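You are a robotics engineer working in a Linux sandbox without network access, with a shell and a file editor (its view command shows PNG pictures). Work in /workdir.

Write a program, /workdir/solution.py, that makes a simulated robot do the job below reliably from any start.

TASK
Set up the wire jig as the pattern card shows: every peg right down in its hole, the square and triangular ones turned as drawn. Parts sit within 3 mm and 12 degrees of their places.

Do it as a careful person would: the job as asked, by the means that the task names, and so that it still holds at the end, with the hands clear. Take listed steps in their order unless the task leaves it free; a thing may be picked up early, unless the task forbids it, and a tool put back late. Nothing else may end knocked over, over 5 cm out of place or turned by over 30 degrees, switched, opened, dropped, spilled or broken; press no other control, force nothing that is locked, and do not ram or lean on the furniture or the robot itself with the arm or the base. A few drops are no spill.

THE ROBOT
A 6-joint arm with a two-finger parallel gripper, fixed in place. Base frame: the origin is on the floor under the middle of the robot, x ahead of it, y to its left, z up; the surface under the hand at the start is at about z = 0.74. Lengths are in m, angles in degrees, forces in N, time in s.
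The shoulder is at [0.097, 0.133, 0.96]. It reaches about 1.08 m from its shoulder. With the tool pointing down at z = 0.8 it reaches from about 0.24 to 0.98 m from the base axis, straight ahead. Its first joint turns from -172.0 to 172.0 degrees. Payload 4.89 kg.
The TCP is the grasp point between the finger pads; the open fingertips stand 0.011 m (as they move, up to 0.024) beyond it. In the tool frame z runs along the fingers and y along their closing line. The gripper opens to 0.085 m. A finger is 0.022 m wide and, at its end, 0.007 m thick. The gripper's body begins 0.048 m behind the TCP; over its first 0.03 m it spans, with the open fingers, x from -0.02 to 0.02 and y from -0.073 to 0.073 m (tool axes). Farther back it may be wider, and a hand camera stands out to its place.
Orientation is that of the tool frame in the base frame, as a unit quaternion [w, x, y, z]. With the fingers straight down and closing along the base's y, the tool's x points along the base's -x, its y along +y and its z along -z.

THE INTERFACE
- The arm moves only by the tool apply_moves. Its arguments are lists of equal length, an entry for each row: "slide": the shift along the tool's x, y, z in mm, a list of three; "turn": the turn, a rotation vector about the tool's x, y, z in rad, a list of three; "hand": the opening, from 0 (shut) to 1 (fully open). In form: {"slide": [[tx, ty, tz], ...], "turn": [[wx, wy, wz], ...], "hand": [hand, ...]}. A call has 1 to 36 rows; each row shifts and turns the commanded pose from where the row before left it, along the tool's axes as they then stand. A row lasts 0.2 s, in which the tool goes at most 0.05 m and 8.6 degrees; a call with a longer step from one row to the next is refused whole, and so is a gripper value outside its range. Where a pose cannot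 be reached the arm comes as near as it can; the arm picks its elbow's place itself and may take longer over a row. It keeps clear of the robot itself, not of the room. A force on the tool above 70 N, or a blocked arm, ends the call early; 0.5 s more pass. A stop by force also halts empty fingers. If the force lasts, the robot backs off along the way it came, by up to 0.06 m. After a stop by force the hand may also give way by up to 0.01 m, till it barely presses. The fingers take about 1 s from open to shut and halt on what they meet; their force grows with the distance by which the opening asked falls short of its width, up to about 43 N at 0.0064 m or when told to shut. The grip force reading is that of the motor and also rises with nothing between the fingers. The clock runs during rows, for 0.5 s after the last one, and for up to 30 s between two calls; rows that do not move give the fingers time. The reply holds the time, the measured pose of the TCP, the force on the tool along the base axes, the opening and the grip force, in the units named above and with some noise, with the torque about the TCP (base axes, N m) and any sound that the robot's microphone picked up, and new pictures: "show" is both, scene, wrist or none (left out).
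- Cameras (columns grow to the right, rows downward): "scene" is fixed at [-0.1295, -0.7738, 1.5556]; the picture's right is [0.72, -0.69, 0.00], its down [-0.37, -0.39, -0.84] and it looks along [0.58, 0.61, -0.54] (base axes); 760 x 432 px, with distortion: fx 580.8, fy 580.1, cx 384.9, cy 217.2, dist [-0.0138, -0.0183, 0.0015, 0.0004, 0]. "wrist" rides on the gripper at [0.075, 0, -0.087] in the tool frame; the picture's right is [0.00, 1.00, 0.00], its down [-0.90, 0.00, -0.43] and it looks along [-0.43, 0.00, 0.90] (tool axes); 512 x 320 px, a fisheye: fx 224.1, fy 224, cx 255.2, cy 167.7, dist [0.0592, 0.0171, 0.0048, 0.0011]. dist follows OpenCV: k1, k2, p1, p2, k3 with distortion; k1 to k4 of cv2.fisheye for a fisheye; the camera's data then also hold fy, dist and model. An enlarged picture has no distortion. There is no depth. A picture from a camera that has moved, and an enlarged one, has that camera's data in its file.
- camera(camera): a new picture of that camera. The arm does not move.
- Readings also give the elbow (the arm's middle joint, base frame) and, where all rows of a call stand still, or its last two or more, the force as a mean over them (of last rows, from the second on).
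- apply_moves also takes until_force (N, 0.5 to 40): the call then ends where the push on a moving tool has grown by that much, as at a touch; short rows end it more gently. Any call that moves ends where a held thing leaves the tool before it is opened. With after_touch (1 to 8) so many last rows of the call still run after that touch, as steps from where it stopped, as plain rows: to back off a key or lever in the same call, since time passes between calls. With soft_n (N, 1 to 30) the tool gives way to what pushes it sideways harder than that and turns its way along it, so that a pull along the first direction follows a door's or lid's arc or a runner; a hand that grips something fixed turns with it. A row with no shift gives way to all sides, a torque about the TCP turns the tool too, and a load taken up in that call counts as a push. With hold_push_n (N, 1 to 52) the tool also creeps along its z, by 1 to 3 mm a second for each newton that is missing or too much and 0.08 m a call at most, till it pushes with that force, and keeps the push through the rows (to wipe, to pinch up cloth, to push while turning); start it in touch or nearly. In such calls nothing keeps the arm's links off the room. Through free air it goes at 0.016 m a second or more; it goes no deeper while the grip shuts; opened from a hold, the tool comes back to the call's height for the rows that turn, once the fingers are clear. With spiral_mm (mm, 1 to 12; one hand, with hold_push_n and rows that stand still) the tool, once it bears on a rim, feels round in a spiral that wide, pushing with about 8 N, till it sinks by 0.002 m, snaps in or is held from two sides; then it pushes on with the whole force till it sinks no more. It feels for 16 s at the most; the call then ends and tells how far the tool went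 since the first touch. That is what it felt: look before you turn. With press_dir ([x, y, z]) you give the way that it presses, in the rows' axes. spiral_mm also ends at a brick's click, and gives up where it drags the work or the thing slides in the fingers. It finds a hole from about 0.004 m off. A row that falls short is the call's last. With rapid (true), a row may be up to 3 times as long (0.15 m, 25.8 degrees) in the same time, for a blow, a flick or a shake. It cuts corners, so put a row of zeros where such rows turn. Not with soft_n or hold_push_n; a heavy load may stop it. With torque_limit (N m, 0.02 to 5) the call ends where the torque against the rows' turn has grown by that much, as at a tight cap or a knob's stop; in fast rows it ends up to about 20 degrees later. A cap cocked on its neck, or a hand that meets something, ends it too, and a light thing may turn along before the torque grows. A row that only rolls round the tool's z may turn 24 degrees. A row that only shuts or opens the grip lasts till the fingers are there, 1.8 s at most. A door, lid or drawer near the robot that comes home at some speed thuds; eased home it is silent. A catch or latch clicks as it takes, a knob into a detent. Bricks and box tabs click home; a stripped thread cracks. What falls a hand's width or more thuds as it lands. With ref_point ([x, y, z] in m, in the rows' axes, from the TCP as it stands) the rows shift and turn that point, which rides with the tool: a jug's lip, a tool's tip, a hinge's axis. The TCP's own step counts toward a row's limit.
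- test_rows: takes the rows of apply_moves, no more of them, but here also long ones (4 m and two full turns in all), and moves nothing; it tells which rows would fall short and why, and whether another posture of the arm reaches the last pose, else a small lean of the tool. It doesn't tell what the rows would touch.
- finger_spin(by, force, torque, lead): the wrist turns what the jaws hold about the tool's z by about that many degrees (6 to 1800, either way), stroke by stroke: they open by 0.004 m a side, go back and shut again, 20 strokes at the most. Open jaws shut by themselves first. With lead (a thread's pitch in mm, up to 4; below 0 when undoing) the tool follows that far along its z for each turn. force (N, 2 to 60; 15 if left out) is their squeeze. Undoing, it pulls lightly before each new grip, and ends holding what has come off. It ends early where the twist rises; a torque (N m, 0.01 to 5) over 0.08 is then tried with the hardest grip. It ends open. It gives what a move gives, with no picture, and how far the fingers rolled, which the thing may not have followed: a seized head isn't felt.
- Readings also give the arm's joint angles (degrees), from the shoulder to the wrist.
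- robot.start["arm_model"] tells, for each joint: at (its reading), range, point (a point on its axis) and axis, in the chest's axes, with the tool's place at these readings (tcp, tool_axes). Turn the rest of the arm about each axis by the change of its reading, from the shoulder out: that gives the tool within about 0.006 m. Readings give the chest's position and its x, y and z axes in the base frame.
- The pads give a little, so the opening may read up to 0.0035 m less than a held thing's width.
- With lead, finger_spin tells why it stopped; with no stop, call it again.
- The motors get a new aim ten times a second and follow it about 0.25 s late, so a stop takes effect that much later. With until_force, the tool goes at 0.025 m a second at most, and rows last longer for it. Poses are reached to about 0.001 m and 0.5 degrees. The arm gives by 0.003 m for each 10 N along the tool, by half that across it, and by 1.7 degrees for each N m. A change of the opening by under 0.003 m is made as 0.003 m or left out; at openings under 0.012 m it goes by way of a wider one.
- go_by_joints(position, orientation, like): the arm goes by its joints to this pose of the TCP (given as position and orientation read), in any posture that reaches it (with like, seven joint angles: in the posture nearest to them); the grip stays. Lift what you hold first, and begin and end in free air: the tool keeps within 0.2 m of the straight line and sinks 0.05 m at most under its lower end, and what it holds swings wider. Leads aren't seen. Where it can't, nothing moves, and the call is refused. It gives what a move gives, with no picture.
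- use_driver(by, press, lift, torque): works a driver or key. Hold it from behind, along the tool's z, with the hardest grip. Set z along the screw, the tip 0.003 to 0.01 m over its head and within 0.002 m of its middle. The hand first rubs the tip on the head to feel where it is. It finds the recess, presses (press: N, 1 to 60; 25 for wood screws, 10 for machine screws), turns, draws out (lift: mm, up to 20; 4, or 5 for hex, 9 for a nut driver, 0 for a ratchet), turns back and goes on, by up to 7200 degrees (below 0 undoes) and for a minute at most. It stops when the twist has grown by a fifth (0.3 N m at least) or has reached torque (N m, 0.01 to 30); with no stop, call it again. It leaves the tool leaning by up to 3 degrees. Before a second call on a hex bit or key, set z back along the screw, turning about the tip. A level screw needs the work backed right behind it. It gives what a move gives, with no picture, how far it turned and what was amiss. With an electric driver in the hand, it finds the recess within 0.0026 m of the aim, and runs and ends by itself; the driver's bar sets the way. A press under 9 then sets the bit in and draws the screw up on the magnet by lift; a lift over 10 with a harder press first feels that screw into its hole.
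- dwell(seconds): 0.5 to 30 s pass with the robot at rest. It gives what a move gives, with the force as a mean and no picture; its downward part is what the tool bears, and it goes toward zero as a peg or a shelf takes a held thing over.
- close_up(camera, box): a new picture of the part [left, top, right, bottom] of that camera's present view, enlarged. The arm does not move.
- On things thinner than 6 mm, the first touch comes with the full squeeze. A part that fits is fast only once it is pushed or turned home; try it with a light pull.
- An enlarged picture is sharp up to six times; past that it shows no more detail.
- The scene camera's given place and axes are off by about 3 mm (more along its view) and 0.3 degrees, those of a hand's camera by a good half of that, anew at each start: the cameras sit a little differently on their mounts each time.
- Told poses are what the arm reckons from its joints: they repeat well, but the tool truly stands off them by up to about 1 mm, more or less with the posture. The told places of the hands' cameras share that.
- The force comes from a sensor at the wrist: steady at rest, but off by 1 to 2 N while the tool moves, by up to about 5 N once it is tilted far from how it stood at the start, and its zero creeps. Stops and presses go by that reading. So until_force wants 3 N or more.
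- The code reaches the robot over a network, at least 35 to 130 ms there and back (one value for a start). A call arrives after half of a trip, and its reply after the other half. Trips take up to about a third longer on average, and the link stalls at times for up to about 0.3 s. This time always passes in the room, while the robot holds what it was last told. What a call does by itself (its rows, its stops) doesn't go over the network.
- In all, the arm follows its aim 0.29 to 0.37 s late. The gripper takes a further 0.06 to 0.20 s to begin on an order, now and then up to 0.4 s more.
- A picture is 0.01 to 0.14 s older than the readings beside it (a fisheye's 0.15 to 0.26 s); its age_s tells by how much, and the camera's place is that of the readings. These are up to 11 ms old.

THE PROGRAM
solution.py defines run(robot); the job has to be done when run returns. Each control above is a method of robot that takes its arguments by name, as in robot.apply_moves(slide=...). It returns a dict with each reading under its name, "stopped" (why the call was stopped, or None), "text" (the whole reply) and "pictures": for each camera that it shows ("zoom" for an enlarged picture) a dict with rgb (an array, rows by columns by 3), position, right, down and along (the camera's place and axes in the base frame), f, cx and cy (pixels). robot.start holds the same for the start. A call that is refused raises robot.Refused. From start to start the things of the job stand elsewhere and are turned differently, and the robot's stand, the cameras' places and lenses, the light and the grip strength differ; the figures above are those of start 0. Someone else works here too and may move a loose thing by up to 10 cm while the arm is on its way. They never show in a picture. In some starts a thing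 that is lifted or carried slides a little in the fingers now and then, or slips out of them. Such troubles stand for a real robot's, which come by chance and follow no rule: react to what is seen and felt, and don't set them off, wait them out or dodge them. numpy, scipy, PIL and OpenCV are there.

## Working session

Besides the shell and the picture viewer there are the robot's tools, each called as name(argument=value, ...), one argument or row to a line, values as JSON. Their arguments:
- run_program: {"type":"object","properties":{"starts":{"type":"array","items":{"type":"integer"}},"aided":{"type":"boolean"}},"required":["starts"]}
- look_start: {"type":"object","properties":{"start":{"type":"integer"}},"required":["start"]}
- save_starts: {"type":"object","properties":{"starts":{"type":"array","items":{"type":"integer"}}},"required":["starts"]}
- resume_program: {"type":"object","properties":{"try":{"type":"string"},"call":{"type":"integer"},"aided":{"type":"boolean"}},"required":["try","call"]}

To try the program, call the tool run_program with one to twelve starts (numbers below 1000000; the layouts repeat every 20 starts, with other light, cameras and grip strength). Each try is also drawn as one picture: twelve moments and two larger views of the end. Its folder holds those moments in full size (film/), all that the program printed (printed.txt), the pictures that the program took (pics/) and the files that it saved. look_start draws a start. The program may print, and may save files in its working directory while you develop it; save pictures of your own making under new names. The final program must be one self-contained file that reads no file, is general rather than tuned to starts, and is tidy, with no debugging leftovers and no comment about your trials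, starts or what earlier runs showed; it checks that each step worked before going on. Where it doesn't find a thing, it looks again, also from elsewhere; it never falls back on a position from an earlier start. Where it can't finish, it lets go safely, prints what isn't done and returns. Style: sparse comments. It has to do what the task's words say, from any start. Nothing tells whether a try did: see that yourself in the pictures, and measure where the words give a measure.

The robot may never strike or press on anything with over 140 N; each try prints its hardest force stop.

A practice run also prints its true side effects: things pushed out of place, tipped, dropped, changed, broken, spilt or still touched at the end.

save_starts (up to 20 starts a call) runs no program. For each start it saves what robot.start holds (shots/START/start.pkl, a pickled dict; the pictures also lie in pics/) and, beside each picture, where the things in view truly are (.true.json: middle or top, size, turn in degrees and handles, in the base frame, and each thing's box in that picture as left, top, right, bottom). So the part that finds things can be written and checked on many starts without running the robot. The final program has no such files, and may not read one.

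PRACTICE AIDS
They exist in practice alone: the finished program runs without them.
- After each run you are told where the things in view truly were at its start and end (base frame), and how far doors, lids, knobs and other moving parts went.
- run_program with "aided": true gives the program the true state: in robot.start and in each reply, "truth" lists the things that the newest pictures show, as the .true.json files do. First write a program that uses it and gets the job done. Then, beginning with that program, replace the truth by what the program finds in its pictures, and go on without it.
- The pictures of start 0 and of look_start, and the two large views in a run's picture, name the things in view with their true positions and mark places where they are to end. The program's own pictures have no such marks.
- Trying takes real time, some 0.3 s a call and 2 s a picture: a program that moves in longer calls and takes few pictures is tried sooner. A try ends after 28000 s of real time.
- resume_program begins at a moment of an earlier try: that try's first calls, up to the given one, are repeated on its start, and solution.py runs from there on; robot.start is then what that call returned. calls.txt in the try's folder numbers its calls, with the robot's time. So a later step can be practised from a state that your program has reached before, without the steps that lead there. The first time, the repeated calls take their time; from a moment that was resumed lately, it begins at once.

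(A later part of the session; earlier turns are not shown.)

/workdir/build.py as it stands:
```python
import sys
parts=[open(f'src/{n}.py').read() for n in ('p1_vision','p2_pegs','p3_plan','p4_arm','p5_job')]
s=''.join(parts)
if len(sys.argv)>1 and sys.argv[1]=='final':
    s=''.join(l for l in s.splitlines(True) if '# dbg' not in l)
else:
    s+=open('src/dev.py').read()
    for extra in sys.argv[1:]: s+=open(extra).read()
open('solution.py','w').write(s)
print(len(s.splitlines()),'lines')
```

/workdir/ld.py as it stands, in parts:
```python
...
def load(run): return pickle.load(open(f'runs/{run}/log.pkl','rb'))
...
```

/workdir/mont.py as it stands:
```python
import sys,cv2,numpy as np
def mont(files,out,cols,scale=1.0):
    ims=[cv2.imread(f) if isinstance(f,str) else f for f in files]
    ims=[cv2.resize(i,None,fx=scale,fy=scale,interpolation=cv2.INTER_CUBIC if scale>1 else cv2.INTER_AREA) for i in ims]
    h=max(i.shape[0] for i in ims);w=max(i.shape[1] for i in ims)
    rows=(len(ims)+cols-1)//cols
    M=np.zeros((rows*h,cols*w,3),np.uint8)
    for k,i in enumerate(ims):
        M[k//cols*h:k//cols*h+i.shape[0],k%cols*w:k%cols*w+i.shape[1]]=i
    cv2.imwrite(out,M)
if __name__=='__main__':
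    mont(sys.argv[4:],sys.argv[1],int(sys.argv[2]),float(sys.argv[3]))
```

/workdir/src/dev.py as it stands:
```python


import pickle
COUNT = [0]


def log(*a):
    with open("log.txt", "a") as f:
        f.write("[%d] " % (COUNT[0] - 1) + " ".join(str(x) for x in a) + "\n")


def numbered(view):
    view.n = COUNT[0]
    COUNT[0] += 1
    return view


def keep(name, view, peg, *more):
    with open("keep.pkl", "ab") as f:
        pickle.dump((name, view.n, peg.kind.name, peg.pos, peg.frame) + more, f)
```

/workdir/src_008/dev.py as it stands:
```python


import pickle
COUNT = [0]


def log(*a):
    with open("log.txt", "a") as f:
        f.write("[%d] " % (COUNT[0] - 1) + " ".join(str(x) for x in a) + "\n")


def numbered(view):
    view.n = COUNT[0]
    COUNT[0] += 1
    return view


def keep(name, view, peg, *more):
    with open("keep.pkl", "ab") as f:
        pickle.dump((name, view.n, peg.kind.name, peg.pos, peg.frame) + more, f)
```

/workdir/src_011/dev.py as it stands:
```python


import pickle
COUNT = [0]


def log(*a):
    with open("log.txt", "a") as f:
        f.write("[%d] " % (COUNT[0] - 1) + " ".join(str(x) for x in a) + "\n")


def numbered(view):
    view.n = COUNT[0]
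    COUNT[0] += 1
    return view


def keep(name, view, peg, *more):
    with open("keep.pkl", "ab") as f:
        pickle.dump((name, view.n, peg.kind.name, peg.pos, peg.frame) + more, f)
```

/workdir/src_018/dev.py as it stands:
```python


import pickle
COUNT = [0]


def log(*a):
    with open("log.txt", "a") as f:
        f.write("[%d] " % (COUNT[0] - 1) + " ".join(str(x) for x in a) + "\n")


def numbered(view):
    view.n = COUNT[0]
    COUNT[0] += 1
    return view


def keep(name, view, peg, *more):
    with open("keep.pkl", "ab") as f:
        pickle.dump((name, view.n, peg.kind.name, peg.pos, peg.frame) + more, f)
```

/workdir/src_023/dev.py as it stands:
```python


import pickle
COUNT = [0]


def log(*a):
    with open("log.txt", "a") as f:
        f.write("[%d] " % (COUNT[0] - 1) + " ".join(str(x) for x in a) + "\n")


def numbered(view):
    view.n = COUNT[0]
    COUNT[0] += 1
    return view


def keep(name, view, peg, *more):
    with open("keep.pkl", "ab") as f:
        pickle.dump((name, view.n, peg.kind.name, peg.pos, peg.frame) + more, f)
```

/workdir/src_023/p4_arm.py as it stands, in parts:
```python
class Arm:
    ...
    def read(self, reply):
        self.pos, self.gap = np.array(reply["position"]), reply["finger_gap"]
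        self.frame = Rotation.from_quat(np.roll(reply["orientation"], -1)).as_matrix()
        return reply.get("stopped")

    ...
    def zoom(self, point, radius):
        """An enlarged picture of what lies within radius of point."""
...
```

run_program(
  starts=[1000,1001,1002,1003,1004,1005,1006,1007,1008,1009],
)

```text
start 1000: the program ran to its end; ended at 583 s after 421 calls; force stops 0; side effects: none; picture: runs/023_start1000/film.png
truly, at the start (base frame, m): large round peg middle [0.675, -0.26, 0.769], turned -90.0 degrees; medium round peg middle [0.675, 0.13, 0.769], turned -90.0 degrees; medium round peg middle [0.74, -0.178, 0.767], turned -117.0 degrees; medium round peg middle [0.62, 0.23, 0.769], turned -90.0 degrees; square peg middle [0.62, 0.13, 0.769], turned -45.0 degrees; square peg middle [0.668, -0.368, 0.767], turned -153.0 degrees; triangular peg middle [0.672, 0.179, 0.769], turned -60.0 degrees; small round peg middle [0.624, -0.174, 0.767], turned 47.0 degrees; small round peg middle [0.73, 0.13, 0.769], turned -90.0 degrees; small round peg middle [0.62, -0.26, 0.769], turned -90.0 degrees; small round peg middle [0.62, 0.18, 0.769], turned -90.0 degrees; small round peg middle [0.73, -0.26, 0.769], turned -90.0 degrees; small round peg middle [0.675, 0.23, 0.769], turned -90.0 degrees; steel peg plate middle [0.675, -0.04, 0.76], turned -90.0 degrees; grey project board middle [0.675, -0.04, 0.752], turned -90.0 degrees
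truly, at the end (base frame, m): large round peg middle [0.675, -0.039, 0.773], turned -91.0 degrees; medium round peg middle [0.657, -0.093, 0.773], turned -60.0 degrees; medium round peg middle [0.729, -0.039, 0.773], turned -54.0 degrees; medium round peg middle [0.657, 0.015, 0.773], turned -90.0 degrees; square peg middle [0.711, -0.003, 0.773], turned -90.0 degrees; square peg middle [0.711, -0.075, 0.773], turned -90.0 degrees; triangular peg middle [0.623, -0.042, 0.773], turned 30.0 degrees; small round peg middle [0.693, -0.111, 0.773], turned 137.0 degrees; small round peg middle [0.621, -0.003, 0.773], turned -120.0 degrees; small round peg middle [0.729, -0.111, 0.773], turned -90.0 degrees; small round peg middle [0.729, 0.033, 0.773], turned -79.0 degrees; small round peg middle [0.621, -0.075, 0.773], turned -60.0 degrees; small round peg middle [0.693, 0.033, 0.773], turned -90.0 degrees; steel peg plate middle [0.675, -0.039, 0.76], turned -90.0 degrees; grey project board middle [0.675, -0.04, 0.752], turned -90.0 degrees; pattern card middle [0.947, -0.04, 0.873], turned -90.0 degrees
Setback: the fingers did not close on the peg
All 13 pegs are in their holes.

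start 1001: the program ran to its end; ended at 495 s after 383 calls; force stops 0; side effects: none; picture: runs/023_start1001/film.png
truly, at the start (base frame, m): large round peg middle [0.625, -0.26, 0.769], turned -90.0 degrees; medium round peg middle [0.625, 0.13, 0.769], turned -90.0 degrees; medium round peg middle [0.68, -0.21, 0.769], turned -90.0 degrees; medium round peg middle [0.57, 0.23, 0.769], turned -90.0 degrees; square peg middle [0.579, 0.086, 0.767], turned 41.0 degrees; square peg middle [0.641, -0.38, 0.767], turned 7.0 degrees; triangular peg middle [0.622, 0.178, 0.769], turned -60.0 degrees; small round peg middle [0.57, -0.21, 0.769], turned -90.0 degrees; small round peg middle [0.68, 0.13, 0.769], turned -90.0 degrees; small round peg middle [0.57, -0.26, 0.769], turned -90.0 degrees; small round peg middle [0.57, 0.18, 0.769], turned -90.0 degrees; small round peg middle [0.68, -0.26, 0.769], turned -90.0 degrees; small round peg middle [0.625, 0.23, 0.769], turned -90.0 degrees
truly, at the end (base frame, m): large round peg middle [0.625, -0.039, 0.773], turned -90.0 degrees; medium round peg middle [0.679, -0.039, 0.773], turned -60.0 degrees; medium round peg middle [0.607, -0.093, 0.773], turned -91.0 degrees; medium round peg middle [0.607, 0.015, 0.773], turned -90.0 degrees; square peg middle [0.661, -0.004, 0.773], turned 0.0 degrees; square peg middle [0.661, -0.075, 0.773], turned 0.0 degrees; triangular peg middle [0.567, -0.039, 0.773], turned -90.0 degrees; small round peg middle [0.571, -0.075, 0.773], turned -60.0 degrees; small round peg middle [0.571, -0.003, 0.773], turned -120.0 degrees; small round peg middle [0.643, -0.111, 0.773], turned -90.0 degrees; small round peg middle [0.679, 0.033, 0.773], turned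 -90.0 degrees; small round peg middle [0.679, -0.111, 0.773], turned -90.0 degrees; small round peg middle [0.643, 0.033, 0.773], turned -90.0 degrees; steel peg plate middle [0.625, -0.04, 0.76], turned -90.0 degrees; grey project board middle [0.625, -0.04, 0.752], turned -90.0 degrees; pattern card middle [0.9, -0.019, 0.873], turned -89.0 degrees
All 13 pegs are in their holes.

start 1002: the program ran to its end; ended at 567 s after 385 calls; force stops 0; side effects: none; picture: runs/023_start1002/film.png
truly, at the start (base frame, m): large round peg middle [0.725, -0.36, 0.769], turned -90.0 degrees; medium round peg middle [0.725, 0.03, 0.769], turned -90.0 degrees; medium round peg middle [0.858, -0.267, 0.767], turned 81.0 degrees; medium round peg middle [0.67, 0.13, 0.769], turned -90.0 degrees; square peg middle [0.67, 0.03, 0.769], turned -45.0 degrees; square peg middle [0.754, -0.451, 0.767], turned 72.0 degrees; triangular peg middle [0.722, 0.078, 0.769], turned -60.0 degrees; small round peg middle [0.67, -0.31, 0.769], turned -90.0 degrees; small round peg middle [0.78, 0.03, 0.769], turned -90.0 degrees; small round peg middle [0.67, -0.36, 0.769], turned -90.0 degrees; small round peg middle [0.67, 0.08, 0.769], turned -90.0 degrees; small round peg middle [0.78, -0.36, 0.769], turned -90.0 degrees; small round peg middle [0.725, 0.13, 0.769], turned -90.0 degrees; steel peg plate middle [0.725, -0.14, 0.76], turned -90.0 degrees; grey project board middle [0.725, -0.14, 0.752], turned -90.0 degrees
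truly, at the end (base frame, m): large round peg middle [0.725, -0.14, 0.773], turned -89.0 degrees; medium round peg middle [0.707, -0.194, 0.773], turned -59.0 degrees; medium round peg middle [0.779, -0.14, 0.773], turned 80.0 degrees; medium round peg middle [0.707, -0.086, 0.773], turned -90.0 degrees; square peg middle [0.761, -0.104, 0.773], turned -89.0 degrees; square peg middle [0.761, -0.176, 0.773], turned 90.0 degrees; triangular peg middle [0.668, -0.14, 0.773], turned -89.0 degrees; small round peg middle [0.67, -0.176, 0.773], turned -60.0 degrees; small round peg middle [0.671, -0.104, 0.773], turned -120.0 degrees; small round peg middle [0.743, -0.212, 0.773], turned -90.0 degrees; small round peg middle [0.779, -0.068, 0.773], turned -90.0 degrees; small round peg middle [0.779, -0.212, 0.773], turned -90.0 degrees; small round peg middle [0.743, -0.068, 0.773], turned -89.0 degrees; steel peg plate middle [0.725, -0.14, 0.76], turned -90.0 degrees; grey project board middle [0.725, -0.14, 0.752], turned -90.0 degrees; pattern card middle [0.997, -0.14, 0.873], turned -90.0 degrees
All 13 pegs are in their holes.

start 1003: the program ran to its end; ended at 558 s after 425 calls; force stops 0; side effects: none; picture: runs/023_start1003/film.png
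truly, at the start (base frame, m): large round peg middle [0.675, -0.31, 0.769], turned -90.0 degrees; medium round peg middle [0.675, 0.08, 0.769], turned -90.0 degrees; medium round peg middle [0.73, -0.26, 0.769], turned -90.0 degrees; medium round peg middle [0.62, 0.18, 0.769], turned -90.0 degrees; square peg middle [0.62, 0.08, 0.769], turned -45.0 degrees; square peg middle [0.666, -0.417, 0.767], turned 158.0 degrees; triangular peg middle [0.672, 0.128, 0.769], turned -60.0 degrees; small round peg middle [0.62, -0.26, 0.769], turned -90.0 degrees; small round peg middle [0.73, 0.08, 0.769], turned -90.0 degrees; small round peg middle [0.62, -0.31, 0.769], turned -90.0 degrees; small round peg middle [0.62, 0.13, 0.769], turned -90.0 degrees; small round peg middle [0.73, -0.31, 0.769], turned -90.0 degrees; small round peg middle [0.675, 0.18, 0.769], turned -90.0 degrees; steel peg plate middle [0.675, -0.09, 0.76], turned -90.0 degrees; grey project board middle [0.675, -0.09, 0.752], turned -90.0 degrees
truly, at the end (base frame, m): large round peg middle [0.675, -0.089, 0.773], turned -90.0 degrees; medium round peg middle [0.729, -0.089, 0.773], turned -59.0 degrees; medium round peg middle [0.657, -0.143, 0.773], turned -90.0 degrees; medium round peg middle [0.657, -0.035, 0.773], turned -90.0 degrees; square peg middle [0.711, -0.125, 0.773], turned 0.0 degrees; square peg middle [0.711, -0.053, 0.773], turned -90.0 degrees; triangular peg middle [0.618, -0.089, 0.773], turned -90.0 degrees; small round peg middle [0.621, -0.125, 0.773], turned -60.0 degrees; small round peg middle [0.621, -0.053, 0.773], turned -120.0 degrees; small round peg middle [0.693, -0.161, 0.773], turned -90.0 degrees; small round peg middle [0.729, -0.017, 0.773], turned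 -90.0 degrees; small round peg middle [0.729, -0.161, 0.773], turned -90.0 degrees; small round peg middle [0.693, -0.017, 0.773], turned -89.0 degrees; steel peg plate middle [0.675, -0.09, 0.76], turned -90.0 degrees; grey project board middle [0.675, -0.09, 0.752], turned -90.0 degrees; pattern card middle [0.947, -0.09, 0.873], turned -90.0 degrees
Setback: the fingers did not close on the peg
All 13 pegs are in their holes.

start 1004: the program ran to its end; ended at 524 s after 406 calls; force stops 0; side effects: none; picture: runs/023_start1004/film.png
truly, at the start (base frame, m): large round peg middle [0.625, -0.26, 0.769], turned -90.0 degrees; medium round peg middle [0.625, 0.13, 0.769], turned -90.0 degrees; medium round peg middle [0.765, -0.154, 0.767], turned 57.0 degrees; medium round peg middle [0.57, 0.23, 0.769], turned -90.0 degrees; square peg middle [0.57, 0.13, 0.769], turned -45.0 degrees; square peg middle [0.625, -0.31, 0.769], turned -45.0 degrees; triangular peg middle [0.622, 0.179, 0.769], turned -60.0 degrees; small round peg middle [0.57, -0.21, 0.769], turned -90.0 degrees; small round peg middle [0.68, 0.13, 0.769], turned -90.0 degrees; small round peg middle [0.57, -0.26, 0.769], turned -90.0 degrees; small round peg middle [0.57, 0.18, 0.769], turned -90.0 degrees; small round peg middle [0.68, -0.26, 0.769], turned -90.0 degrees; small round peg middle [0.625, 0.23, 0.769], turned -90.0 degrees; steel peg plate middle [0.625, -0.04, 0.76], turned -90.0 degrees; grey project board middle [0.625, -0.04, 0.752], turned -90.0 degrees; pattern card middle [0.9, -0.038, 0.873], turned -90.0 degrees
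truly, at the end (base frame, m): large round peg middle [0.625, -0.039, 0.773], turned -60.0 degrees; medium round peg middle [0.607, -0.093, 0.773], turned -59.0 degrees; medium round peg middle [0.679, -0.04, 0.773], turned 57.0 degrees; medium round peg middle [0.607, 0.015, 0.773], turned -90.0 degrees; square peg middle [0.661, -0.004, 0.773], turned -90.0 degrees; square peg middle [0.661, -0.075, 0.773], turned 0.0 degrees; triangular peg middle [0.568, -0.039, 0.773], turned -90.0 degrees; small round peg middle [0.571, -0.075, 0.773], turned -59.0 degrees; small round peg middle [0.571, -0.003, 0.773], turned -120.0 degrees; small round peg middle [0.643, -0.111, 0.773], turned -90.0 degrees; small round peg middle [0.679, 0.033, 0.773], turned -90.0 degrees; small round peg middle [0.679, -0.111, 0.773], turned -90.0 degrees; small round peg middle [0.643, 0.033, 0.773], turned -90.0 degrees; steel peg plate middle [0.625, -0.04, 0.76], turned -90.0 degrees; grey project board middle [0.625, -0.04, 0.752], turned -90.0 degrees; pattern card middle [0.9, -0.038, 0.873], turned -90.0 degrees
Setback: the fingers did not close on the peg
All 13 pegs are in their holes.

start 1005: the program ran to its end; ended at 463 s after 367 calls; force stops 0; side effects: none; picture: runs/023_start1005/film.png
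truly, at the start (base frame, m): large round peg middle [0.625, -0.26, 0.769], turned -90.0 degrees; medium round peg middle [0.625, 0.13, 0.769], turned -90.0 degrees; medium round peg middle [0.753, -0.217, 0.767], turned -134.0 degrees; medium round peg middle [0.57, 0.23, 0.769], turned -90.0 degrees; square peg middle [0.57, 0.13, 0.769], turned -45.0 degrees; square peg middle [0.625, -0.31, 0.769], turned -45.0 degrees; triangular peg middle [0.622, 0.179, 0.769], turned -60.0 degrees; small round peg middle [0.596, -0.179, 0.767], turned 75.0 degrees; small round peg middle [0.68, 0.13, 0.769], turned -90.0 degrees; small round peg middle [0.57, -0.26, 0.769], turned -90.0 degrees; small round peg middle [0.57, 0.18, 0.769], turned -90.0 degrees; small round peg middle [0.68, -0.26, 0.769], turned -90.0 degrees; small round peg middle [0.625, 0.23, 0.769], turned -90.0 degrees; steel peg plate middle [0.625, -0.04, 0.76], turned -90.0 degrees; grey project board middle [0.625, -0.04, 0.752], turned -90.0 degrees
truly, at the end (base frame, m): large round peg middle [0.625, -0.039, 0.773], turned -59.0 degrees; medium round peg middle [0.679, -0.039, 0.773], turned -59.0 degrees; medium round peg middle [0.607, -0.093, 0.773], turned -134.0 degrees; medium round peg middle [0.607, 0.015, 0.773], turned -90.0 degrees; square peg middle [0.661, -0.003, 0.773], turned -91.0 degrees; square peg middle [0.661, -0.075, 0.773], turned 0.0 degrees; triangular peg middle [0.568, -0.039, 0.773], turned -90.0 degrees; small round peg middle [0.643, -0.111, 0.773], turned 166.0 degrees; small round peg middle [0.571, -0.003, 0.773], turned -120.0 degrees; small round peg middle [0.571, -0.075, 0.773], turned -60.0 degrees; small round peg middle [0.679, 0.033, 0.773],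 turned -89.0 degrees; small round peg middle [0.679, -0.111, 0.773], turned -90.0 degrees; small round peg middle [0.643, 0.033, 0.773], turned -90.0 degrees; steel peg plate middle [0.625, -0.039, 0.76], turned -90.0 degrees; grey project board middle [0.625, -0.04, 0.752], turned -90.0 degrees; pattern card middle [0.897, -0.04, 0.873], turned -90.0 degrees
All 13 pegs are in their holes.

start 1006: the program ran to its end; ended at 551 s after 412 calls; force stops 0; side effects: none; picture: runs/023_start1006/film.png
truly, at the start (base frame, m): large round peg middle [0.675, -0.26, 0.769], turned -90.0 degrees; medium round peg middle [0.675, 0.13, 0.769], turned -90.0 degrees; medium round peg middle [0.792, -0.188, 0.767], turned -156.0 degrees; medium round peg middle [0.567, 0.216, 0.761], turned -91.0 degrees; square peg middle [0.62, 0.13, 0.769], turned -45.0 degrees; square peg middle [0.666, -0.385, 0.767], turned -50.0 degrees; triangular peg middle [0.672, 0.178, 0.769], turned -60.0 degrees; small round peg middle [0.631, -0.177, 0.767], turned -15.0 degrees; small round peg middle [0.73, 0.13, 0.769], turned -90.0 degrees; small round peg middle [0.62, -0.26, 0.769], turned -90.0 degrees; small round peg middle [0.62, 0.18, 0.769], turned -90.0 degrees; small round peg middle [0.73, -0.26, 0.769], turned -90.0 degrees; small round peg middle [0.675, 0.23, 0.769], turned -90.0 degrees; steel peg plate middle [0.675, -0.04, 0.76], turned -90.0 degrees; grey project board middle [0.675, -0.04, 0.752], turned -90.0 degrees
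truly, at the end (base frame, m): large round peg middle [0.678, -0.041, 0.773], turned -91.0 degrees; medium round peg middle [0.659, -0.095, 0.773], turned -61.0 degrees; medium round peg middle [0.732, -0.043, 0.773], turned -157.0 degrees; medium round peg middle [0.662, 0.013, 0.773], turned 100.0 degrees; square peg middle [0.715, -0.006, 0.773], turned -90.0 degrees; square peg middle [0.713, -0.079, 0.773], turned -1.0 degrees; triangular peg middle [0.621, -0.04, 0.773], turned -91.0 degrees; small round peg middle [0.694, -0.114, 0.773], turned 75.0 degrees; small round peg middle [0.734, 0.029, 0.773], turned -90.0 degrees; small round peg middle [0.73, -0.115, 0.773], turned -90.0 degrees; small round peg middle [0.625, -0.004, 0.773], turned -120.0 degrees; small round peg middle [0.623, -0.077, 0.773], turned -60.0 degrees; small round peg middle [0.698, 0.03, 0.773], turned -90.0 degrees; steel peg plate middle [0.678, -0.042, 0.76], turned -91.0 degrees; grey project board middle [0.675, -0.04, 0.752], turned -90.0 degrees; pattern card middle [0.947, -0.04, 0.873], turned -90.0 degrees
Setback: the plate's holes are not where they were
All 13 pegs are in their holes.

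start 1007: the program ran to its end; ended at 585 s after 407 calls; force stops 0; side effects: none; picture: runs/023_start1007/film.png
truly, at the start (base frame, m): large round peg middle [0.625, -0.26, 0.769], turned -90.0 degrees; medium round peg middle [0.625, 0.13, 0.769], turned -90.0 degrees; medium round peg middle [0.744, -0.209, 0.767], turned 16.0 degrees; medium round peg middle [0.57, 0.23, 0.769], turned -90.0 degrees; square peg middle [0.57, 0.13, 0.769], turned -45.0 degrees; square peg middle [0.621, -0.406, 0.767], turned 75.0 degrees; triangular peg middle [0.622, 0.178, 0.769], turned -60.0 degrees; small round peg middle [0.582, -0.162, 0.758], turned -2.0 degrees; small round peg middle [0.68, 0.13, 0.769], turned -90.0 degrees; small round peg middle [0.57, -0.26, 0.769], turned -90.0 degrees; small round peg middle [0.57, 0.18, 0.769], turned -90.0 degrees; small round peg middle [0.68, -0.26, 0.769], turned -90.0 degrees; small round peg middle [0.625, 0.23, 0.769], turned -90.0 degrees
truly, at the end (base frame, m): large round peg middle [0.625, -0.039, 0.773], turned -89.0 degrees; medium round peg middle [0.679, -0.039, 0.773], turned -90.0 degrees; medium round peg middle [0.606, -0.093, 0.773], turned 16.0 degrees; medium round peg middle [0.607, 0.015, 0.773], turned -90.0 degrees; square peg middle [0.661, -0.003, 0.773], turned -90.0 degrees; square peg middle [0.661, -0.076, 0.773], turned 90.0 degrees; triangular peg middle [0.567, -0.039, 0.773], turned -90.0 degrees; small round peg middle [0.57, -0.076, 0.773], turned 41.0 degrees; small round peg middle [0.57, -0.003, 0.773], turned -120.0 degrees; small round peg middle [0.642, -0.111, 0.773], turned -90.0 degrees; small round peg middle [0.679, 0.032, 0.773],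 turned -90.0 degrees; small round peg middle [0.678, -0.112, 0.773], turned -90.0 degrees; small round peg middle [0.643, 0.033, 0.773], turned -90.0 degrees; steel peg plate middle [0.625, -0.04, 0.76], turned -90.0 degrees; grey project board middle [0.625, -0.04, 0.752], turned -90.0 degrees; pattern card middle [0.897, -0.04, 0.873], turned -90.0 degrees
All 13 pegs are in their holes.

start 1008: the program ran to its end; ended at 499 s after 382 calls; force stops 0; side effects: none; picture: runs/023_start1008/film.png
truly, at the start (base frame, m): large round peg middle [0.625, -0.26, 0.769], turned -90.0 degrees; medium round peg middle [0.625, 0.13, 0.769], turned -90.0 degrees; medium round peg middle [0.772, -0.221, 0.767], turned 57.0 degrees; medium round peg middle [0.57, 0.23, 0.769], turned -90.0 degrees; square peg middle [0.57, 0.13, 0.769], turned -45.0 degrees; square peg middle [0.625, -0.31, 0.769], turned -45.0 degrees; triangular peg middle [0.622, 0.179, 0.769], turned -60.0 degrees; small round peg middle [0.591, -0.161, 0.767], turned -35.0 degrees; small round peg middle [0.65, 0.094, 0.767], turned 168.0 degrees; small round peg middle [0.57, -0.26, 0.769], turned -90.0 degrees; small round peg middle [0.57, 0.18, 0.769], turned -90.0 degrees; small round peg middle [0.68, -0.26, 0.769], turned -90.0 degrees; small round peg middle [0.625, 0.23, 0.769], turned -90.0 degrees; steel peg plate middle [0.625, -0.04, 0.76], turned -90.0 degrees; grey project board middle [0.625, -0.04, 0.752], turned -90.0 degrees
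truly, at the end (base frame, m): large round peg middle [0.625, -0.039, 0.773], turned -60.0 degrees; medium round peg middle [0.607, -0.093, 0.773], turned -59.0 degrees; medium round peg middle [0.679, -0.039, 0.773], turned 57.0 degrees; medium round peg middle [0.607, 0.015, 0.773], turned -91.0 degrees; square peg middle [0.661, -0.003, 0.773], turned -90.0 degrees; square peg middle [0.661, -0.075, 0.773], turned 0.0 degrees; triangular peg middle [0.568, -0.039, 0.773], turned -91.0 degrees; small round peg middle [0.643, -0.111, 0.773], turned 40.0 degrees; small round peg middle [0.643, 0.033, 0.773], turned -102.0 degrees; small round peg middle [0.679, -0.111, 0.773], turned -90.0 degrees; small round peg middle [0.571, -0.003, 0.773], turned -120.0 degrees; small round peg middle [0.571, -0.075, 0.773], turned -60.0 degrees; small round peg middle [0.679, 0.033, 0.773], turned -90.0 degrees; steel peg plate middle [0.625, -0.039, 0.76], turned -90.0 degrees; grey project board middle [0.625, -0.04, 0.752], turned -90.0 degrees; pattern card middle [0.897, -0.04, 0.873], turned -90.0 degrees
All 13 pegs are in their holes.

start 1009: the program ran to its end; ended at 562 s after 408 calls; force stops 0; side effects: none; picture: runs/023_start1009/film.png
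truly, at the start (base frame, m): large round peg middle [0.725, -0.31, 0.769], turned -90.0 degrees; medium round peg middle [0.725, 0.08, 0.769], turned -90.0 degrees; medium round peg middle [0.767, -0.206, 0.761], turned 1.0 degrees; medium round peg middle [0.67, 0.18, 0.769], turned -90.0 degrees; square peg middle [0.68, 0.041, 0.767], turned -140.0 degrees; square peg middle [0.703, -0.448, 0.767], turned -172.0 degrees; triangular peg middle [0.722, 0.129, 0.769], turned -60.0 degrees; small round peg middle [0.67, -0.26, 0.769], turned -90.0 degrees; small round peg middle [0.78, 0.08, 0.769], turned -90.0 degrees; small round peg middle [0.67, -0.31, 0.769], turned -90.0 degrees; small round peg middle [0.67, 0.13, 0.769], turned -90.0 degrees; small round peg middle [0.78, -0.31, 0.769], turned -90.0 degrees; small round peg middle [0.725, 0.18, 0.769], turned -90.0 degrees; steel peg plate middle [0.725, -0.09, 0.76], turned -90.0 degrees; grey project board middle [0.725, -0.09, 0.752], turned -90.0 degrees
truly, at the end (base frame, m): large round peg middle [0.725, -0.089, 0.773], turned -90.0 degrees; medium round peg middle [0.707, -0.143, 0.773], turned -60.0 degrees; medium round peg middle [0.707, -0.035, 0.773], turned -32.0 degrees; medium round peg middle [0.779, -0.089, 0.773], turned -90.0 degrees; square peg middle [0.761, -0.053, 0.773], turned -180.0 degrees; square peg middle [0.761, -0.125, 0.773], turned 180.0 degrees; triangular peg middle [0.668, -0.089, 0.773], turned -89.0 degrees; small round peg middle [0.671, -0.125, 0.773], turned -60.0 degrees; small round peg middle [0.671, -0.053, 0.773], turned -119.0 degrees; small round peg middle [0.743, -0.161, 0.773], turned -90.0 degrees; small round peg middle [0.779, -0.017, 0.773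], turned -90.0 degrees; small round peg middle [0.779, -0.161, 0.773], turned -90.0 degrees; small round peg middle [0.743, -0.017, 0.773], turned -90.0 degrees; steel peg plate middle [0.725, -0.089, 0.76], turned -90.0 degrees; grey project board middle [0.725, -0.09, 0.752], turned -90.0 degrees; pattern card middle [0.997, -0.09, 0.873], turned -90.0 degrees
All 13 pegs are in their holes.
```

```bash
cd /workdir && ls runs/023_start1006 | head; head -3 runs/023_start1006/calls.txt | cut -c1-250; for s in 1000 1001 1002 1003 1004 1005 1006 1007 1008 1009; do echo -n "$s:$(grep -c spiral runs/023_start$s/calls.txt) "; done; echo; grep -n -B7 -A5 spiral runs/023_start1006/calls.txt | cut -c1-260
```

```text
calls.txt
film
film.png
pics
printed.txt
solution.py
1 2.3 s apply_moves
2 2.4 s close_up
3 5.8 s apply_moves
1000:0 1001:0 1002:0 1003:0 1004:0 1005:0 1006:0 1007:0 1008:0 1009:0 
```

```bash
cd /workdir && python3 build.py
```

```text
1334 lines
```

run_program(
  starts=[1006,1003],
)

```text
start 1006: the program ran to its end; ended at 505 s after 380 calls; force stops 0; side effects: none; picture: runs/024_start1006/film.png
truly, at the start (base frame, m): large round peg middle [0.675, -0.26, 0.769], turned -90.0 degrees; medium round peg middle [0.675, 0.13, 0.769], turned -90.0 degrees; medium round peg middle [0.792, -0.188, 0.767], turned -156.0 degrees; medium round peg middle [0.567, 0.216, 0.761], turned -91.0 degrees; square peg middle [0.62, 0.13, 0.769], turned -45.0 degrees; square peg middle [0.666, -0.385, 0.767], turned -50.0 degrees; triangular peg middle [0.672, 0.178, 0.769], turned -60.0 degrees; small round peg middle [0.631, -0.177, 0.767], turned -15.0 degrees; small round peg middle [0.73, 0.13, 0.769], turned -90.0 degrees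; small round peg middle [0.62, -0.26, 0.769], turned -90.0 degrees; small round peg middle [0.62, 0.18, 0.769], turned -90.0 degrees; small round peg middle [0.73, -0.26, 0.769], turned -90.0 degrees; small round peg middle [0.675, 0.23, 0.769], turned -90.0 degrees; steel peg plate middle [0.675, -0.04, 0.76], turned -90.0 degrees; grey project board middle [0.675, -0.04, 0.752], turned -90.0 degrees
truly, at the end (base frame, m): large round peg middle [0.675, -0.04, 0.773], turned -90.0 degrees; medium round peg middle [0.657, -0.094, 0.773], turned -60.0 degrees; medium round peg middle [0.729, -0.04, 0.773], turned -156.0 degrees; medium round peg middle [0.657, 0.014, 0.773], turned 103.0 degrees; square peg middle [0.711, -0.004, 0.773], turned -90.0 degrees; square peg middle [0.711, -0.076, 0.773], turned 0.0 degrees; triangular peg middle [0.618, -0.04, 0.773], turned -90.0 degrees; small round peg middle [0.693, -0.112, 0.773], turned 75.0 degrees; small round peg middle [0.621, -0.004, 0.773], turned -120.0 degrees; small round peg middle [0.729, -0.112, 0.773], turned -90.0 degrees; small round peg middle [0.729, 0.032, 0.773], turned -90.0 degrees; small round peg middle [0.621, -0.076, 0.773], turned -60.0 degrees; small round peg middle [0.693, 0.032, 0.773], turned -89.0 degrees; steel peg plate middle [0.675, -0.04, 0.76], turned -90.0 degrees; grey project board middle [0.675, -0.04, 0.752], turned -90.0 degrees; pattern card middle [0.947, -0.04, 0.873], turned -90.0 degrees
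All 13 pegs are in their holes.

start 1003: the program ran to its end; ended at 465 s after 371 calls; force stops 0; side effects: none; picture: runs/024_start1003/film.png
truly, at the start (base frame, m): large round peg middle [0.675, -0.31, 0.769], turned -90.0 degrees; medium round peg middle [0.675, 0.08, 0.769], turned -90.0 degrees; medium round peg middle [0.73, -0.26, 0.769], turned -90.0 degrees; medium round peg middle [0.62, 0.18, 0.769], turned -90.0 degrees; square peg middle [0.62, 0.08, 0.769], turned -45.0 degrees; square peg middle [0.666, -0.417, 0.767], turned 158.0 degrees; triangular peg middle [0.672, 0.128, 0.769], turned -60.0 degrees; small round peg middle [0.62, -0.26, 0.769], turned -90.0 degrees; small round peg middle [0.73, 0.08, 0.769], turned -90.0 degrees; small round peg middle [0.62, -0.31, 0.769], turned -90.0 degrees; small round peg middle [0.62, 0.13, 0.769], turned -90.0 degrees; small round peg middle [0.73, -0.31, 0.769], turned -90.0 degrees; small round peg middle [0.675, 0.18, 0.769], turned -90.0 degrees; steel peg plate middle [0.675, -0.09, 0.76], turned -90.0 degrees; grey project board middle [0.675, -0.09, 0.752], turned -90.0 degrees
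truly, at the end (base frame, m): large round peg middle [0.675, -0.089, 0.773], turned -90.0 degrees; medium round peg middle [0.729, -0.089, 0.773], turned -58.0 degrees; medium round peg middle [0.657, -0.143, 0.773], turned -90.0 degrees; medium round peg middle [0.657, -0.035, 0.773], turned -90.0 degrees; square peg middle [0.711, -0.053, 0.773], turned -90.0 degrees; square peg middle [0.711, -0.125, 0.773], turned 180.0 degrees; triangular peg middle [0.617, -0.089, 0.773], turned -90.0 degrees; small round peg middle [0.621, -0.125, 0.773], turned -60.0 degrees; small round peg middle [0.621, -0.053, 0.773], turned -120.0 degrees; small round peg middle [0.693, -0.161, 0.773], turned -90.0 degrees; small round peg middle [0.729, -0.017, 0.773], turned -90.0 degrees; small round peg middle [0.729, -0.161, 0.773], turned -90.0 degrees; small round peg middle [0.693, -0.017, 0.773], turned -89.0 degrees; steel peg plate middle [0.675, -0.09, 0.76], turned -90.0 degrees; grey project board middle [0.675, -0.09, 0.752], turned -90.0 degrees; pattern card middle [0.947, -0.09, 0.873], turned -90.0 degrees
All 13 pegs are in their holes.
```

```bash
cd /workdir && python3 - <<'EOF'
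import json,glob,numpy as np
L=[l.split() for l in open('runs/023_start1006/calls.txt')]
t0=0; out=[]
for l in L:
    n,t,name=int(l[0]),float(l[1]),l[3]
    f=glob.glob('runs/023_start1006/pics/%03d_*.json'%n)
    s='%d:%s%.1f'%(n,{'apply_moves':'m','close_up':'Z','test_rows':'t'}[name],t-t0)
    if f:
        j=json.load(open(f[0])); s+=str((np.array(j['position'])*1000).round().astype(int).tolist()).replace(' ','')
    out.append(s); t0=t
i=[k for k,s in enumerate(out) if 'Z' in s and k>40 and ',11' in s[-7:]]
print(i); print(' '.join(out[max(0,i[0]-62):i[0]+2]))
EOF
```

```text
[]Traceback (most recent call last):
  File "<stdin>", line 12, in <module>
IndexError: list index out of range
```

```bash
cd /workdir && ls runs/023_start1006/pics | head -6; ls runs/023_start1006/pics | wc -l; grep -c close_up runs/023_start1006/calls.txt; python3 - <<'EOF'
import json,glob,numpy as np
L=[l.split() for l in open('runs/023_start1006/calls.txt')]
F=sorted(glob.glob('runs/023_start1006/pics/*zoom.json'))
t0=0; out=[]; k=0
for l in L:
    n,t,name=int(l[0]),float(l[1]),l[3]
    s='%d:%s%.1f'%(n,{'apply_moves':'m','close_up':'Z','test_rows':'t'}[name],t-t0); z=0
    if name=='close_up':
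        j=json.load(open(F[k])); p=(np.array(j['position'])*1000).round().astype(int); z=p[2]; s+='(%s)'%F[k][-13:-10]+str(p.tolist()).replace(' ',''); k+=1
    out.append((s,z)); t0=t
i=[k for k,(s,z) in enumerate(out) if k>40 and z>1080]
print(i); print(' '.join(s for s,z in out[max(0,i[0]-58):i[0]+1]))
EOF
```

```text
000_scene.json
000_scene.png
000_wrist.json
000_wrist.png
002_zoom.json
002_zoom.png
184
90
[280, 286, 288, 290, 406]
223:m0.9 224:m0.9 225:m0.9 226:m2.9 227:m1.5 228:m1.5 229:m2.3 230:Z0.1(264)[660,49,934] 231:m2.9 232:Z0.0(267)[660,49,898] 233:m1.8 234:m7.9 235:m1.1 236:m2.5 237:m0.9 238:m1.4 239:m1.1 240:m1.5 241:Z0.1(277)[661,48,890] 242:m1.1 243:m0.9 244:m0.9 245:m1.2 246:m7.2 247:m1.1 248:m2.4 249:m1.4 250:m1.1 251:m1.6 252:m1.3 253:Z0.0(290)[674,36,935] 254:m2.5 255:Z0.0(292)[622,150,935] 256:m1.6 257:Z0.0(294)[622,230,934] 258:t1.0 259:t0.0 260:m1.6 261:m3.1 262:m1.3 263:m1.5 264:m2.6 265:Z0.0(303)[621,32,935] 266:m2.9 267:Z0.0(305)[621,32,899] 268:m1.1 269:m0.9 270:m0.9 271:m1.4 272:m6.7 273:m1.1 274:m2.0 275:m1.5 276:m1.3 277:m1.6 278:m1.3 279:Z0.1(318)[638,32,935] 280:m2.1 281:Z0.1(320)[642,-41,1125]
```

```bash
cd /workdir && python3 - <<'EOF'
import cv2,numpy as np
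ims=[]
for n in (264,267,277,290):
    im=cv2.resize(cv2.imread('runs/023_start1006/pics/%03d_zoom.png'%n),(480,480)); cv2.putText(im,str(n),(8,24),0,0.8,(255,255,255),2); ims.append(im)
cv2.imwrite('v/a.png',np.vstack([np.hstack(ims[:2]),np.hstack(ims[2:])]))
EOF
python3 - <<'EOF'
L=[l.split() for l in open('/workdir/runs/023_start1006/calls.txt')]
t0=0
for l in L:
    t=float(l[1])
    if t-t0>4.5: print(l[0],round(t-t0,1),l[3],end='; ')
    t0=t
EOF
cat rp.py | head -30
```

```text
40 6.3 apply_moves; 45 5.8 apply_moves; 234 7.9 apply_moves; 246 7.2 apply_moves; 272 6.7 apply_moves; import json,glob,re,numpy as np,cv2
import solution
from solution import *
from mont import mont
solution.log=lambda *a:None
np.set_printoptions(suppress=True,linewidth=200)
K={k.name[:2]:k for k in KINDS}
class Run:
    def __init__(s,name):
        s.d='runs/'+name; s.files=sorted(glob.glob(s.d+'/pics/*zoom.png'),key=lambda f:int(f.split('/')[-1].split('_')[0]))
        s.files=s.files[-s.count(s.d):] if int(s.files[0].split("/")[-1].split("_")[0])>20 else s.files
        s.log=open(s.d+'/log.txt').read()
        m=re.search(r'mount \[(.*?)\] rms \S+ \[(.*?)\]',s.log,re.S); x=np.array(m[1].split(),float)
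        s.mount=x[:6]*MM; s.bench=Bench(np.array(m[2].split(),float),x[9])
    @staticmethod
    def count(d): return int(re.findall(r'^\[(-?\d+)\]',open(d+'/log.txt').read(),re.M)[-1])+1
    def view(s,n,mount=None):
        f=s.files[n] if isinstance(n,int) else f'{s.d}/pics/{n}_zoom.png'
        p=json.load(open(f[:-3]+'json')); p['rgb']=cv2.imread(f)[...,::-1]
        return View(p,s.mount if mount is None else mount)
def draw(v,pegs=(),edge=None,crop=None,at=None,z=2):
    im=cv2.resize(v.rgb[...,::-1],None,fx=z,fy=z,interpolation=cv2.INTER_CUBIC)
    for g,c in zip(pegs,[(255,255,255),(0,255,255),(255,255,0)]):
        cv2.polylines(im,[((convex(v.project(g.head))*z+(z-1)/2)*16).astype(np.int32)],True,c,1,cv2.LINE_AA,4)
    if edge is not None:
        for q in (edge*z+(z-1)/2).round().astype(int): im[np.clip(q[1],0,len(im)-1),np.clip(q[0],0,len(im)-1)]=(0,255,0)
    if crop:
        c=np.clip((v.project(pegs[0].pos if at is None else at)*z).astype(int),crop,len(im)-crop); im=im[c[1]-crop:c[1]+crop,c[0]-crop:c[0]+crop]
    return im
import pickle
```

View /workdir/v/a.png

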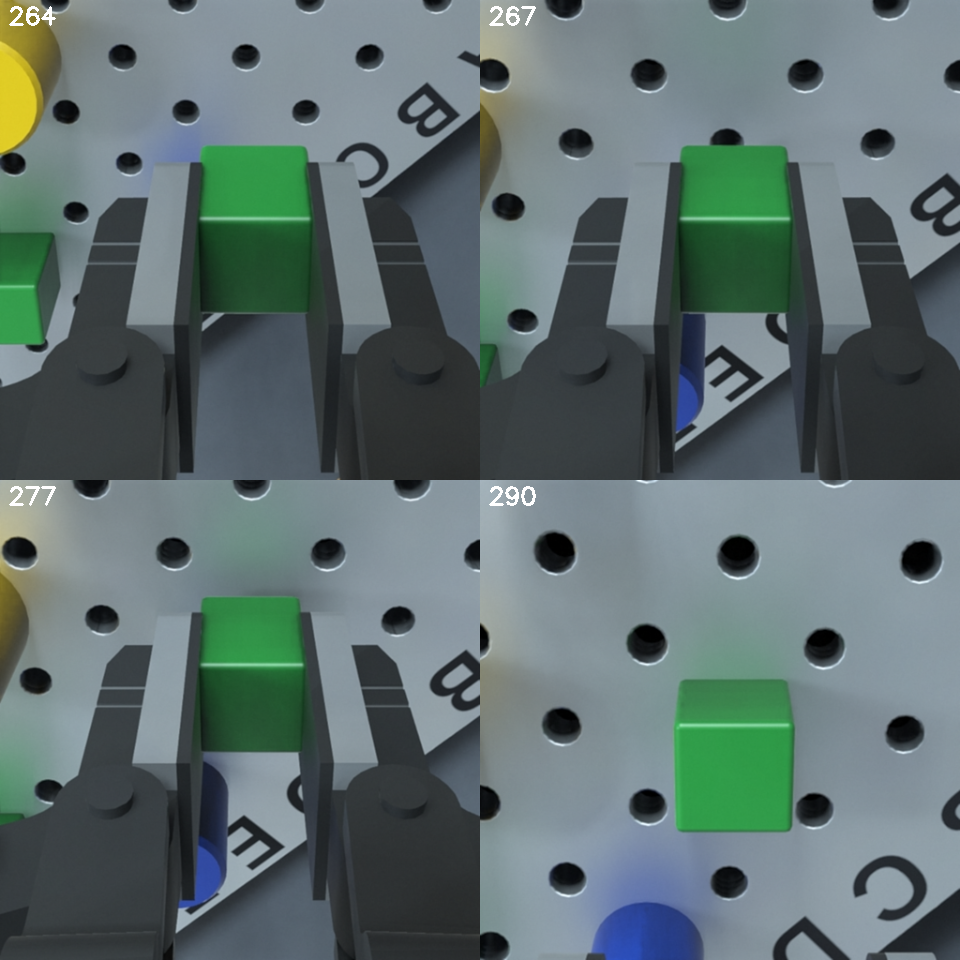

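```bash
cd /workdir && python3 - <<'EOF'
import glob,re,numpy as np,collections
rows=collections.Counter(); downs={0:[],1:[]}; sp=collections.Counter(); n=collections.Counter(); miss=[]; after=[]
for f in glob.glob('runs/01[6-9]_*/log.txt')+glob.glob('runs/02[014]_*/log.txt'):
    tilt=0; last=None
    L=open(f).read().splitlines()
    for i,l in enumerate(L):
        m=re.search(r'plan grip yaw \S+ tilt (\S+) place yaw \S+ tilt (\S+)',l)
        if m: tilt=int(abs(float(m[2]))>3)
        if "'until_force': 4" in l:
            m=re.search(r'stopped in row (\d+)',l); rows[(tilt,m[1] if m else 'no')]+=1
            if not m: miss.append((f[5:16],tilt,last,l[l.index('} ')+2:][:70]))
        m=re.search(r'  (down|spiral) \[(.*)\]',l)
        if m:
            z=float(m[2].split()[2]); last=(m[1],z)
            if m[1]=='down': downs[tilt].append(z); n[tilt]+=1
            else: sp[tilt]+=1; after.append((tilt,z))
print(sorted(rows.items())); print('descents',n,'spirals',sp)
for t in (0,1):
    d=np.array(downs[t]); print(t,np.histogram(d,[-20,-4,-2,-1,0,1,2,3,4,6.65,20])[0])
print(after)
for m in miss: print(m)
EOF
```

```text
[((0, '4'), 1), ((0, '5'), 8), ((0, '6'), 59), ((0, '7'), 114), ((0, '8'), 77), ((0, '9'), 41), ((0, 'no'), 7), ((1, '2'), 1), ((1, '4'), 2), ((1, '5'), 7), ((1, '6'), 10), ((1, '7'), 10), ((1, '8'), 11), ((1, '9'), 4), ((1, 'no'), 1)]
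descents Counter({0: 368, 1: 64}) spirals Counter({0: 82, 1: 29})
0 [  0   0   6  93 154  10   0   0   2 103]
1 [ 1  0  1  5  7  7  1  1  0 41]
[(0, 0.02), (1, 1.98), (0, 0.5), (0, -0.31), (0, 0.56), (0, -0.46), (0, 0.5), (0, 0.67), (0, 0.48), (0, 0.01), (0, 0.13), (0, 1.02), (0, -0.11), (0, 0.05), (0, 0.44), (0, 9.39), (1, 1.98), (0, -0.04), (0, -0.9), (0, -0.4), (0, 1.19), (1, -0.48), (0, -0.03), (1, -0.5), (0, -1.29), (0, 0.04), (0, -0.03), (1, 0.21), (0, -0.25), (0, -0.34), (0, -0.37), (0, -0.23), (1, 1.85), (1, -0.22), (0, -0.85), (0, -1.04), (1, 0.22), (0, -1.91), (1, -0.42), (1, 1.35), (0, -2.19), (0, 0.5), (0, 0.58), (0, -0.24), (1, 0.7), (1, -0.59), (0, 0.35), (1, 2.27), (0, 1.12), (0, 0.27), (0, 0.51), (0, 0.3), (1, 2.64), (0, 3.43), (0, 1.23), (1, 1.6), (0, 0.31), (0, -0.37), (0, 0.64), (0, 0.57), (0, -0.32), (0, -0.47), (0, -0.61), (0, 0.66), (0, 0.11), (0, -0.11), (0, -0.75), (0, 0.32), (0, -0.67), (0, -0.14), (1, 1.76), (1, 0.08), (0, 0.78), (1, -0.59), (1, 0.94), (1, -0.07), (0, -0.31), (0, 0.29), (1, -0.65), (0, 0.99), (0, -1.07), (0, -0.72), (1, -0.52), (1, 0.13), (0, 0.63), (0, -0.39), (0, 0.25), (0, -0.35), (0, -1.18), (0, -0.17), (0, 0.05), (0, 0.76), (0, -0.13), (0, -0.24), (0, -0.24), (1, 0.1), (1, -0.4), (1, 1.56), (0, 0.66), (0, -0.59), (0, 12.49), (0, 0.51), (0, -0.37), (1, 0.28), (0, -0.99), (0, 0.01), (0, 12.66), (1, -0.67), (0, 0.17), (1, -0.14), (0, 0.66)]
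('018_start79', 0, ('spiral', 0.44), '[625.6 -39.1 799.9] 0.0259 [1.4, -3.6, -0.1] None')
('019_start82', 1, ('down', 0.52), '[ 724.9 -126.3  802.9] 0.0257 [-4.6, 0.4, -1.0] None')
('019_start83', 0, ('down', 6.61), '[657.9 -34.6 807.1] 0.0175 [0.3, 0.1, -0.8] None')
('017_start45', 0, ('down', 5.39), '[570.3 -32.3 805.4] 0.0196 [-0.3, -0.4, -0.1] None')
('017_start40', 0, ('down', -0.44), '[ 727.2 -111.8  798.6] 0.012 [0.4, -3.8, -0.3] None')
('020_start83', 0, ('down', -0.07), '[693.3 -17.9 799.7] 0.0122 [0.3, -3.6, -0.2] None')
('021_start81', 0, ('spiral', -0.59), '[675.6  32.7 798.2] 0.0119 [2.1, -4.2, -0.3] None')
('020_start81', 0, ('spiral', 0.01), '[678.8  32.9 798.3] 0.0119 [-0.1, -4.1, 0.1] None')
```

```bash
cd /workdir && grep -n -A8 "def feel_for_hole" src_011/p4_arm.py | head -12; grep -n -B3 -A10 "feel_for_hole" src_011/p5_job.py | cut -c1-130; grep -h -A4 "spiral_mm" runs/018_start6[12]/log.txt | cut -c1-170 | head -12
```

```text
95:    def feel_for_hole(self):
96-        self.apply([STILL] * 2, [STILL] * 2, hold_push_n=10, spiral_mm=4, press_dir=(-self.frame[2]).tolist())
97-        self.adopt()
98-
99-    def set_fingers(self, opening):
100-        self.opening, self.holding = min(opening, FULL_GAP), None
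101-        self.apply([STILL], [STILL])
102-
103-    def zoom(self, point, radius):
259-            touch = arm.pos[2]
260-            log("  down", ((arm.pos - seat) * 1000).round(2))  # dbg
261-            if touch - seat[2] > 2.5 * MM:
262:                arm.feel_for_hole()
263-                log("  spiral", ((arm.pos - seat) * 1000).round(2))  # dbg
264-            if arm.pos[2] - seat[2] < 3.5 * MM or touch - arm.pos[2] > 0.7 * PIN:
265-                arm.set_fingers(plan.gap)
266-                return
267-            gripped = held.out_of((seat[2] + PIN - touch) * arm.frame[2], np.eye(3))
268-            arm.go(arm.aim.at_height(touch + 6 * MM), step=0.012)
269-        raise Setback(f"the peg did not go into {slot_name(plan.slot)}")
270-
271-    def set_down(self, pose, gap):
272-        self.travel(pose)
[20]    apply 2 {'hold_push_n': 10, 'spiral_mm': 4, 'press_dir': [-0.0007500337515188183, 0.0018540834337545191, 0.999997999909996]} [660.5  -3.1 796.8] 0.0161 [-0.1, 0.7
[20]   spiral [-1.74  0.99  1.12]
[20]    apply 2 {} [660.4  -3.4 798.6] 0.0161 [0.4, 0.0, -0.1] None
[20]    apply 9 {'until_force': 4} [660.3  -3.2 798.8] 0.0161 [0.4, -0.4, 0.2] stopped in row 7: the force on the tool changed by as much a
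[20]    apply 5 {'until_force': 5} [660.7  -3.9 796.8] 0.0161 [0.8, -0.5, 0.9] stopped in row 4: the force on the tool changed by as much a
--
[25]    apply 2 {'hold_push_n': 10, 'spiral_mm': 4, 'press_dir': [0.004015903618313161, -0.007991808196603282, 0.9999600009599772]} [627.7 -39.4 794.6] 0.026 [-0.5, 0.0, 
[25]   spiral [1.49 0.6  0.27]
[25]    apply 2 {} [627.8 -39.7 796. ] 0.026 [-2.4, 0.8, -0.7] None
[25]    apply 9 {'until_force': 4} [627.7 -39.  797. ] 0.026 [-0.4, -0.1, -0.3] stopped in row 6: the force on the tool changed by as much a
[25]    apply 5 {'until_force': 5} [627.5 -39.4 794.6] 0.026 [0.1, -0.3, 0.5] stopped in row 4: the force on the tool changed by as much a
--
```

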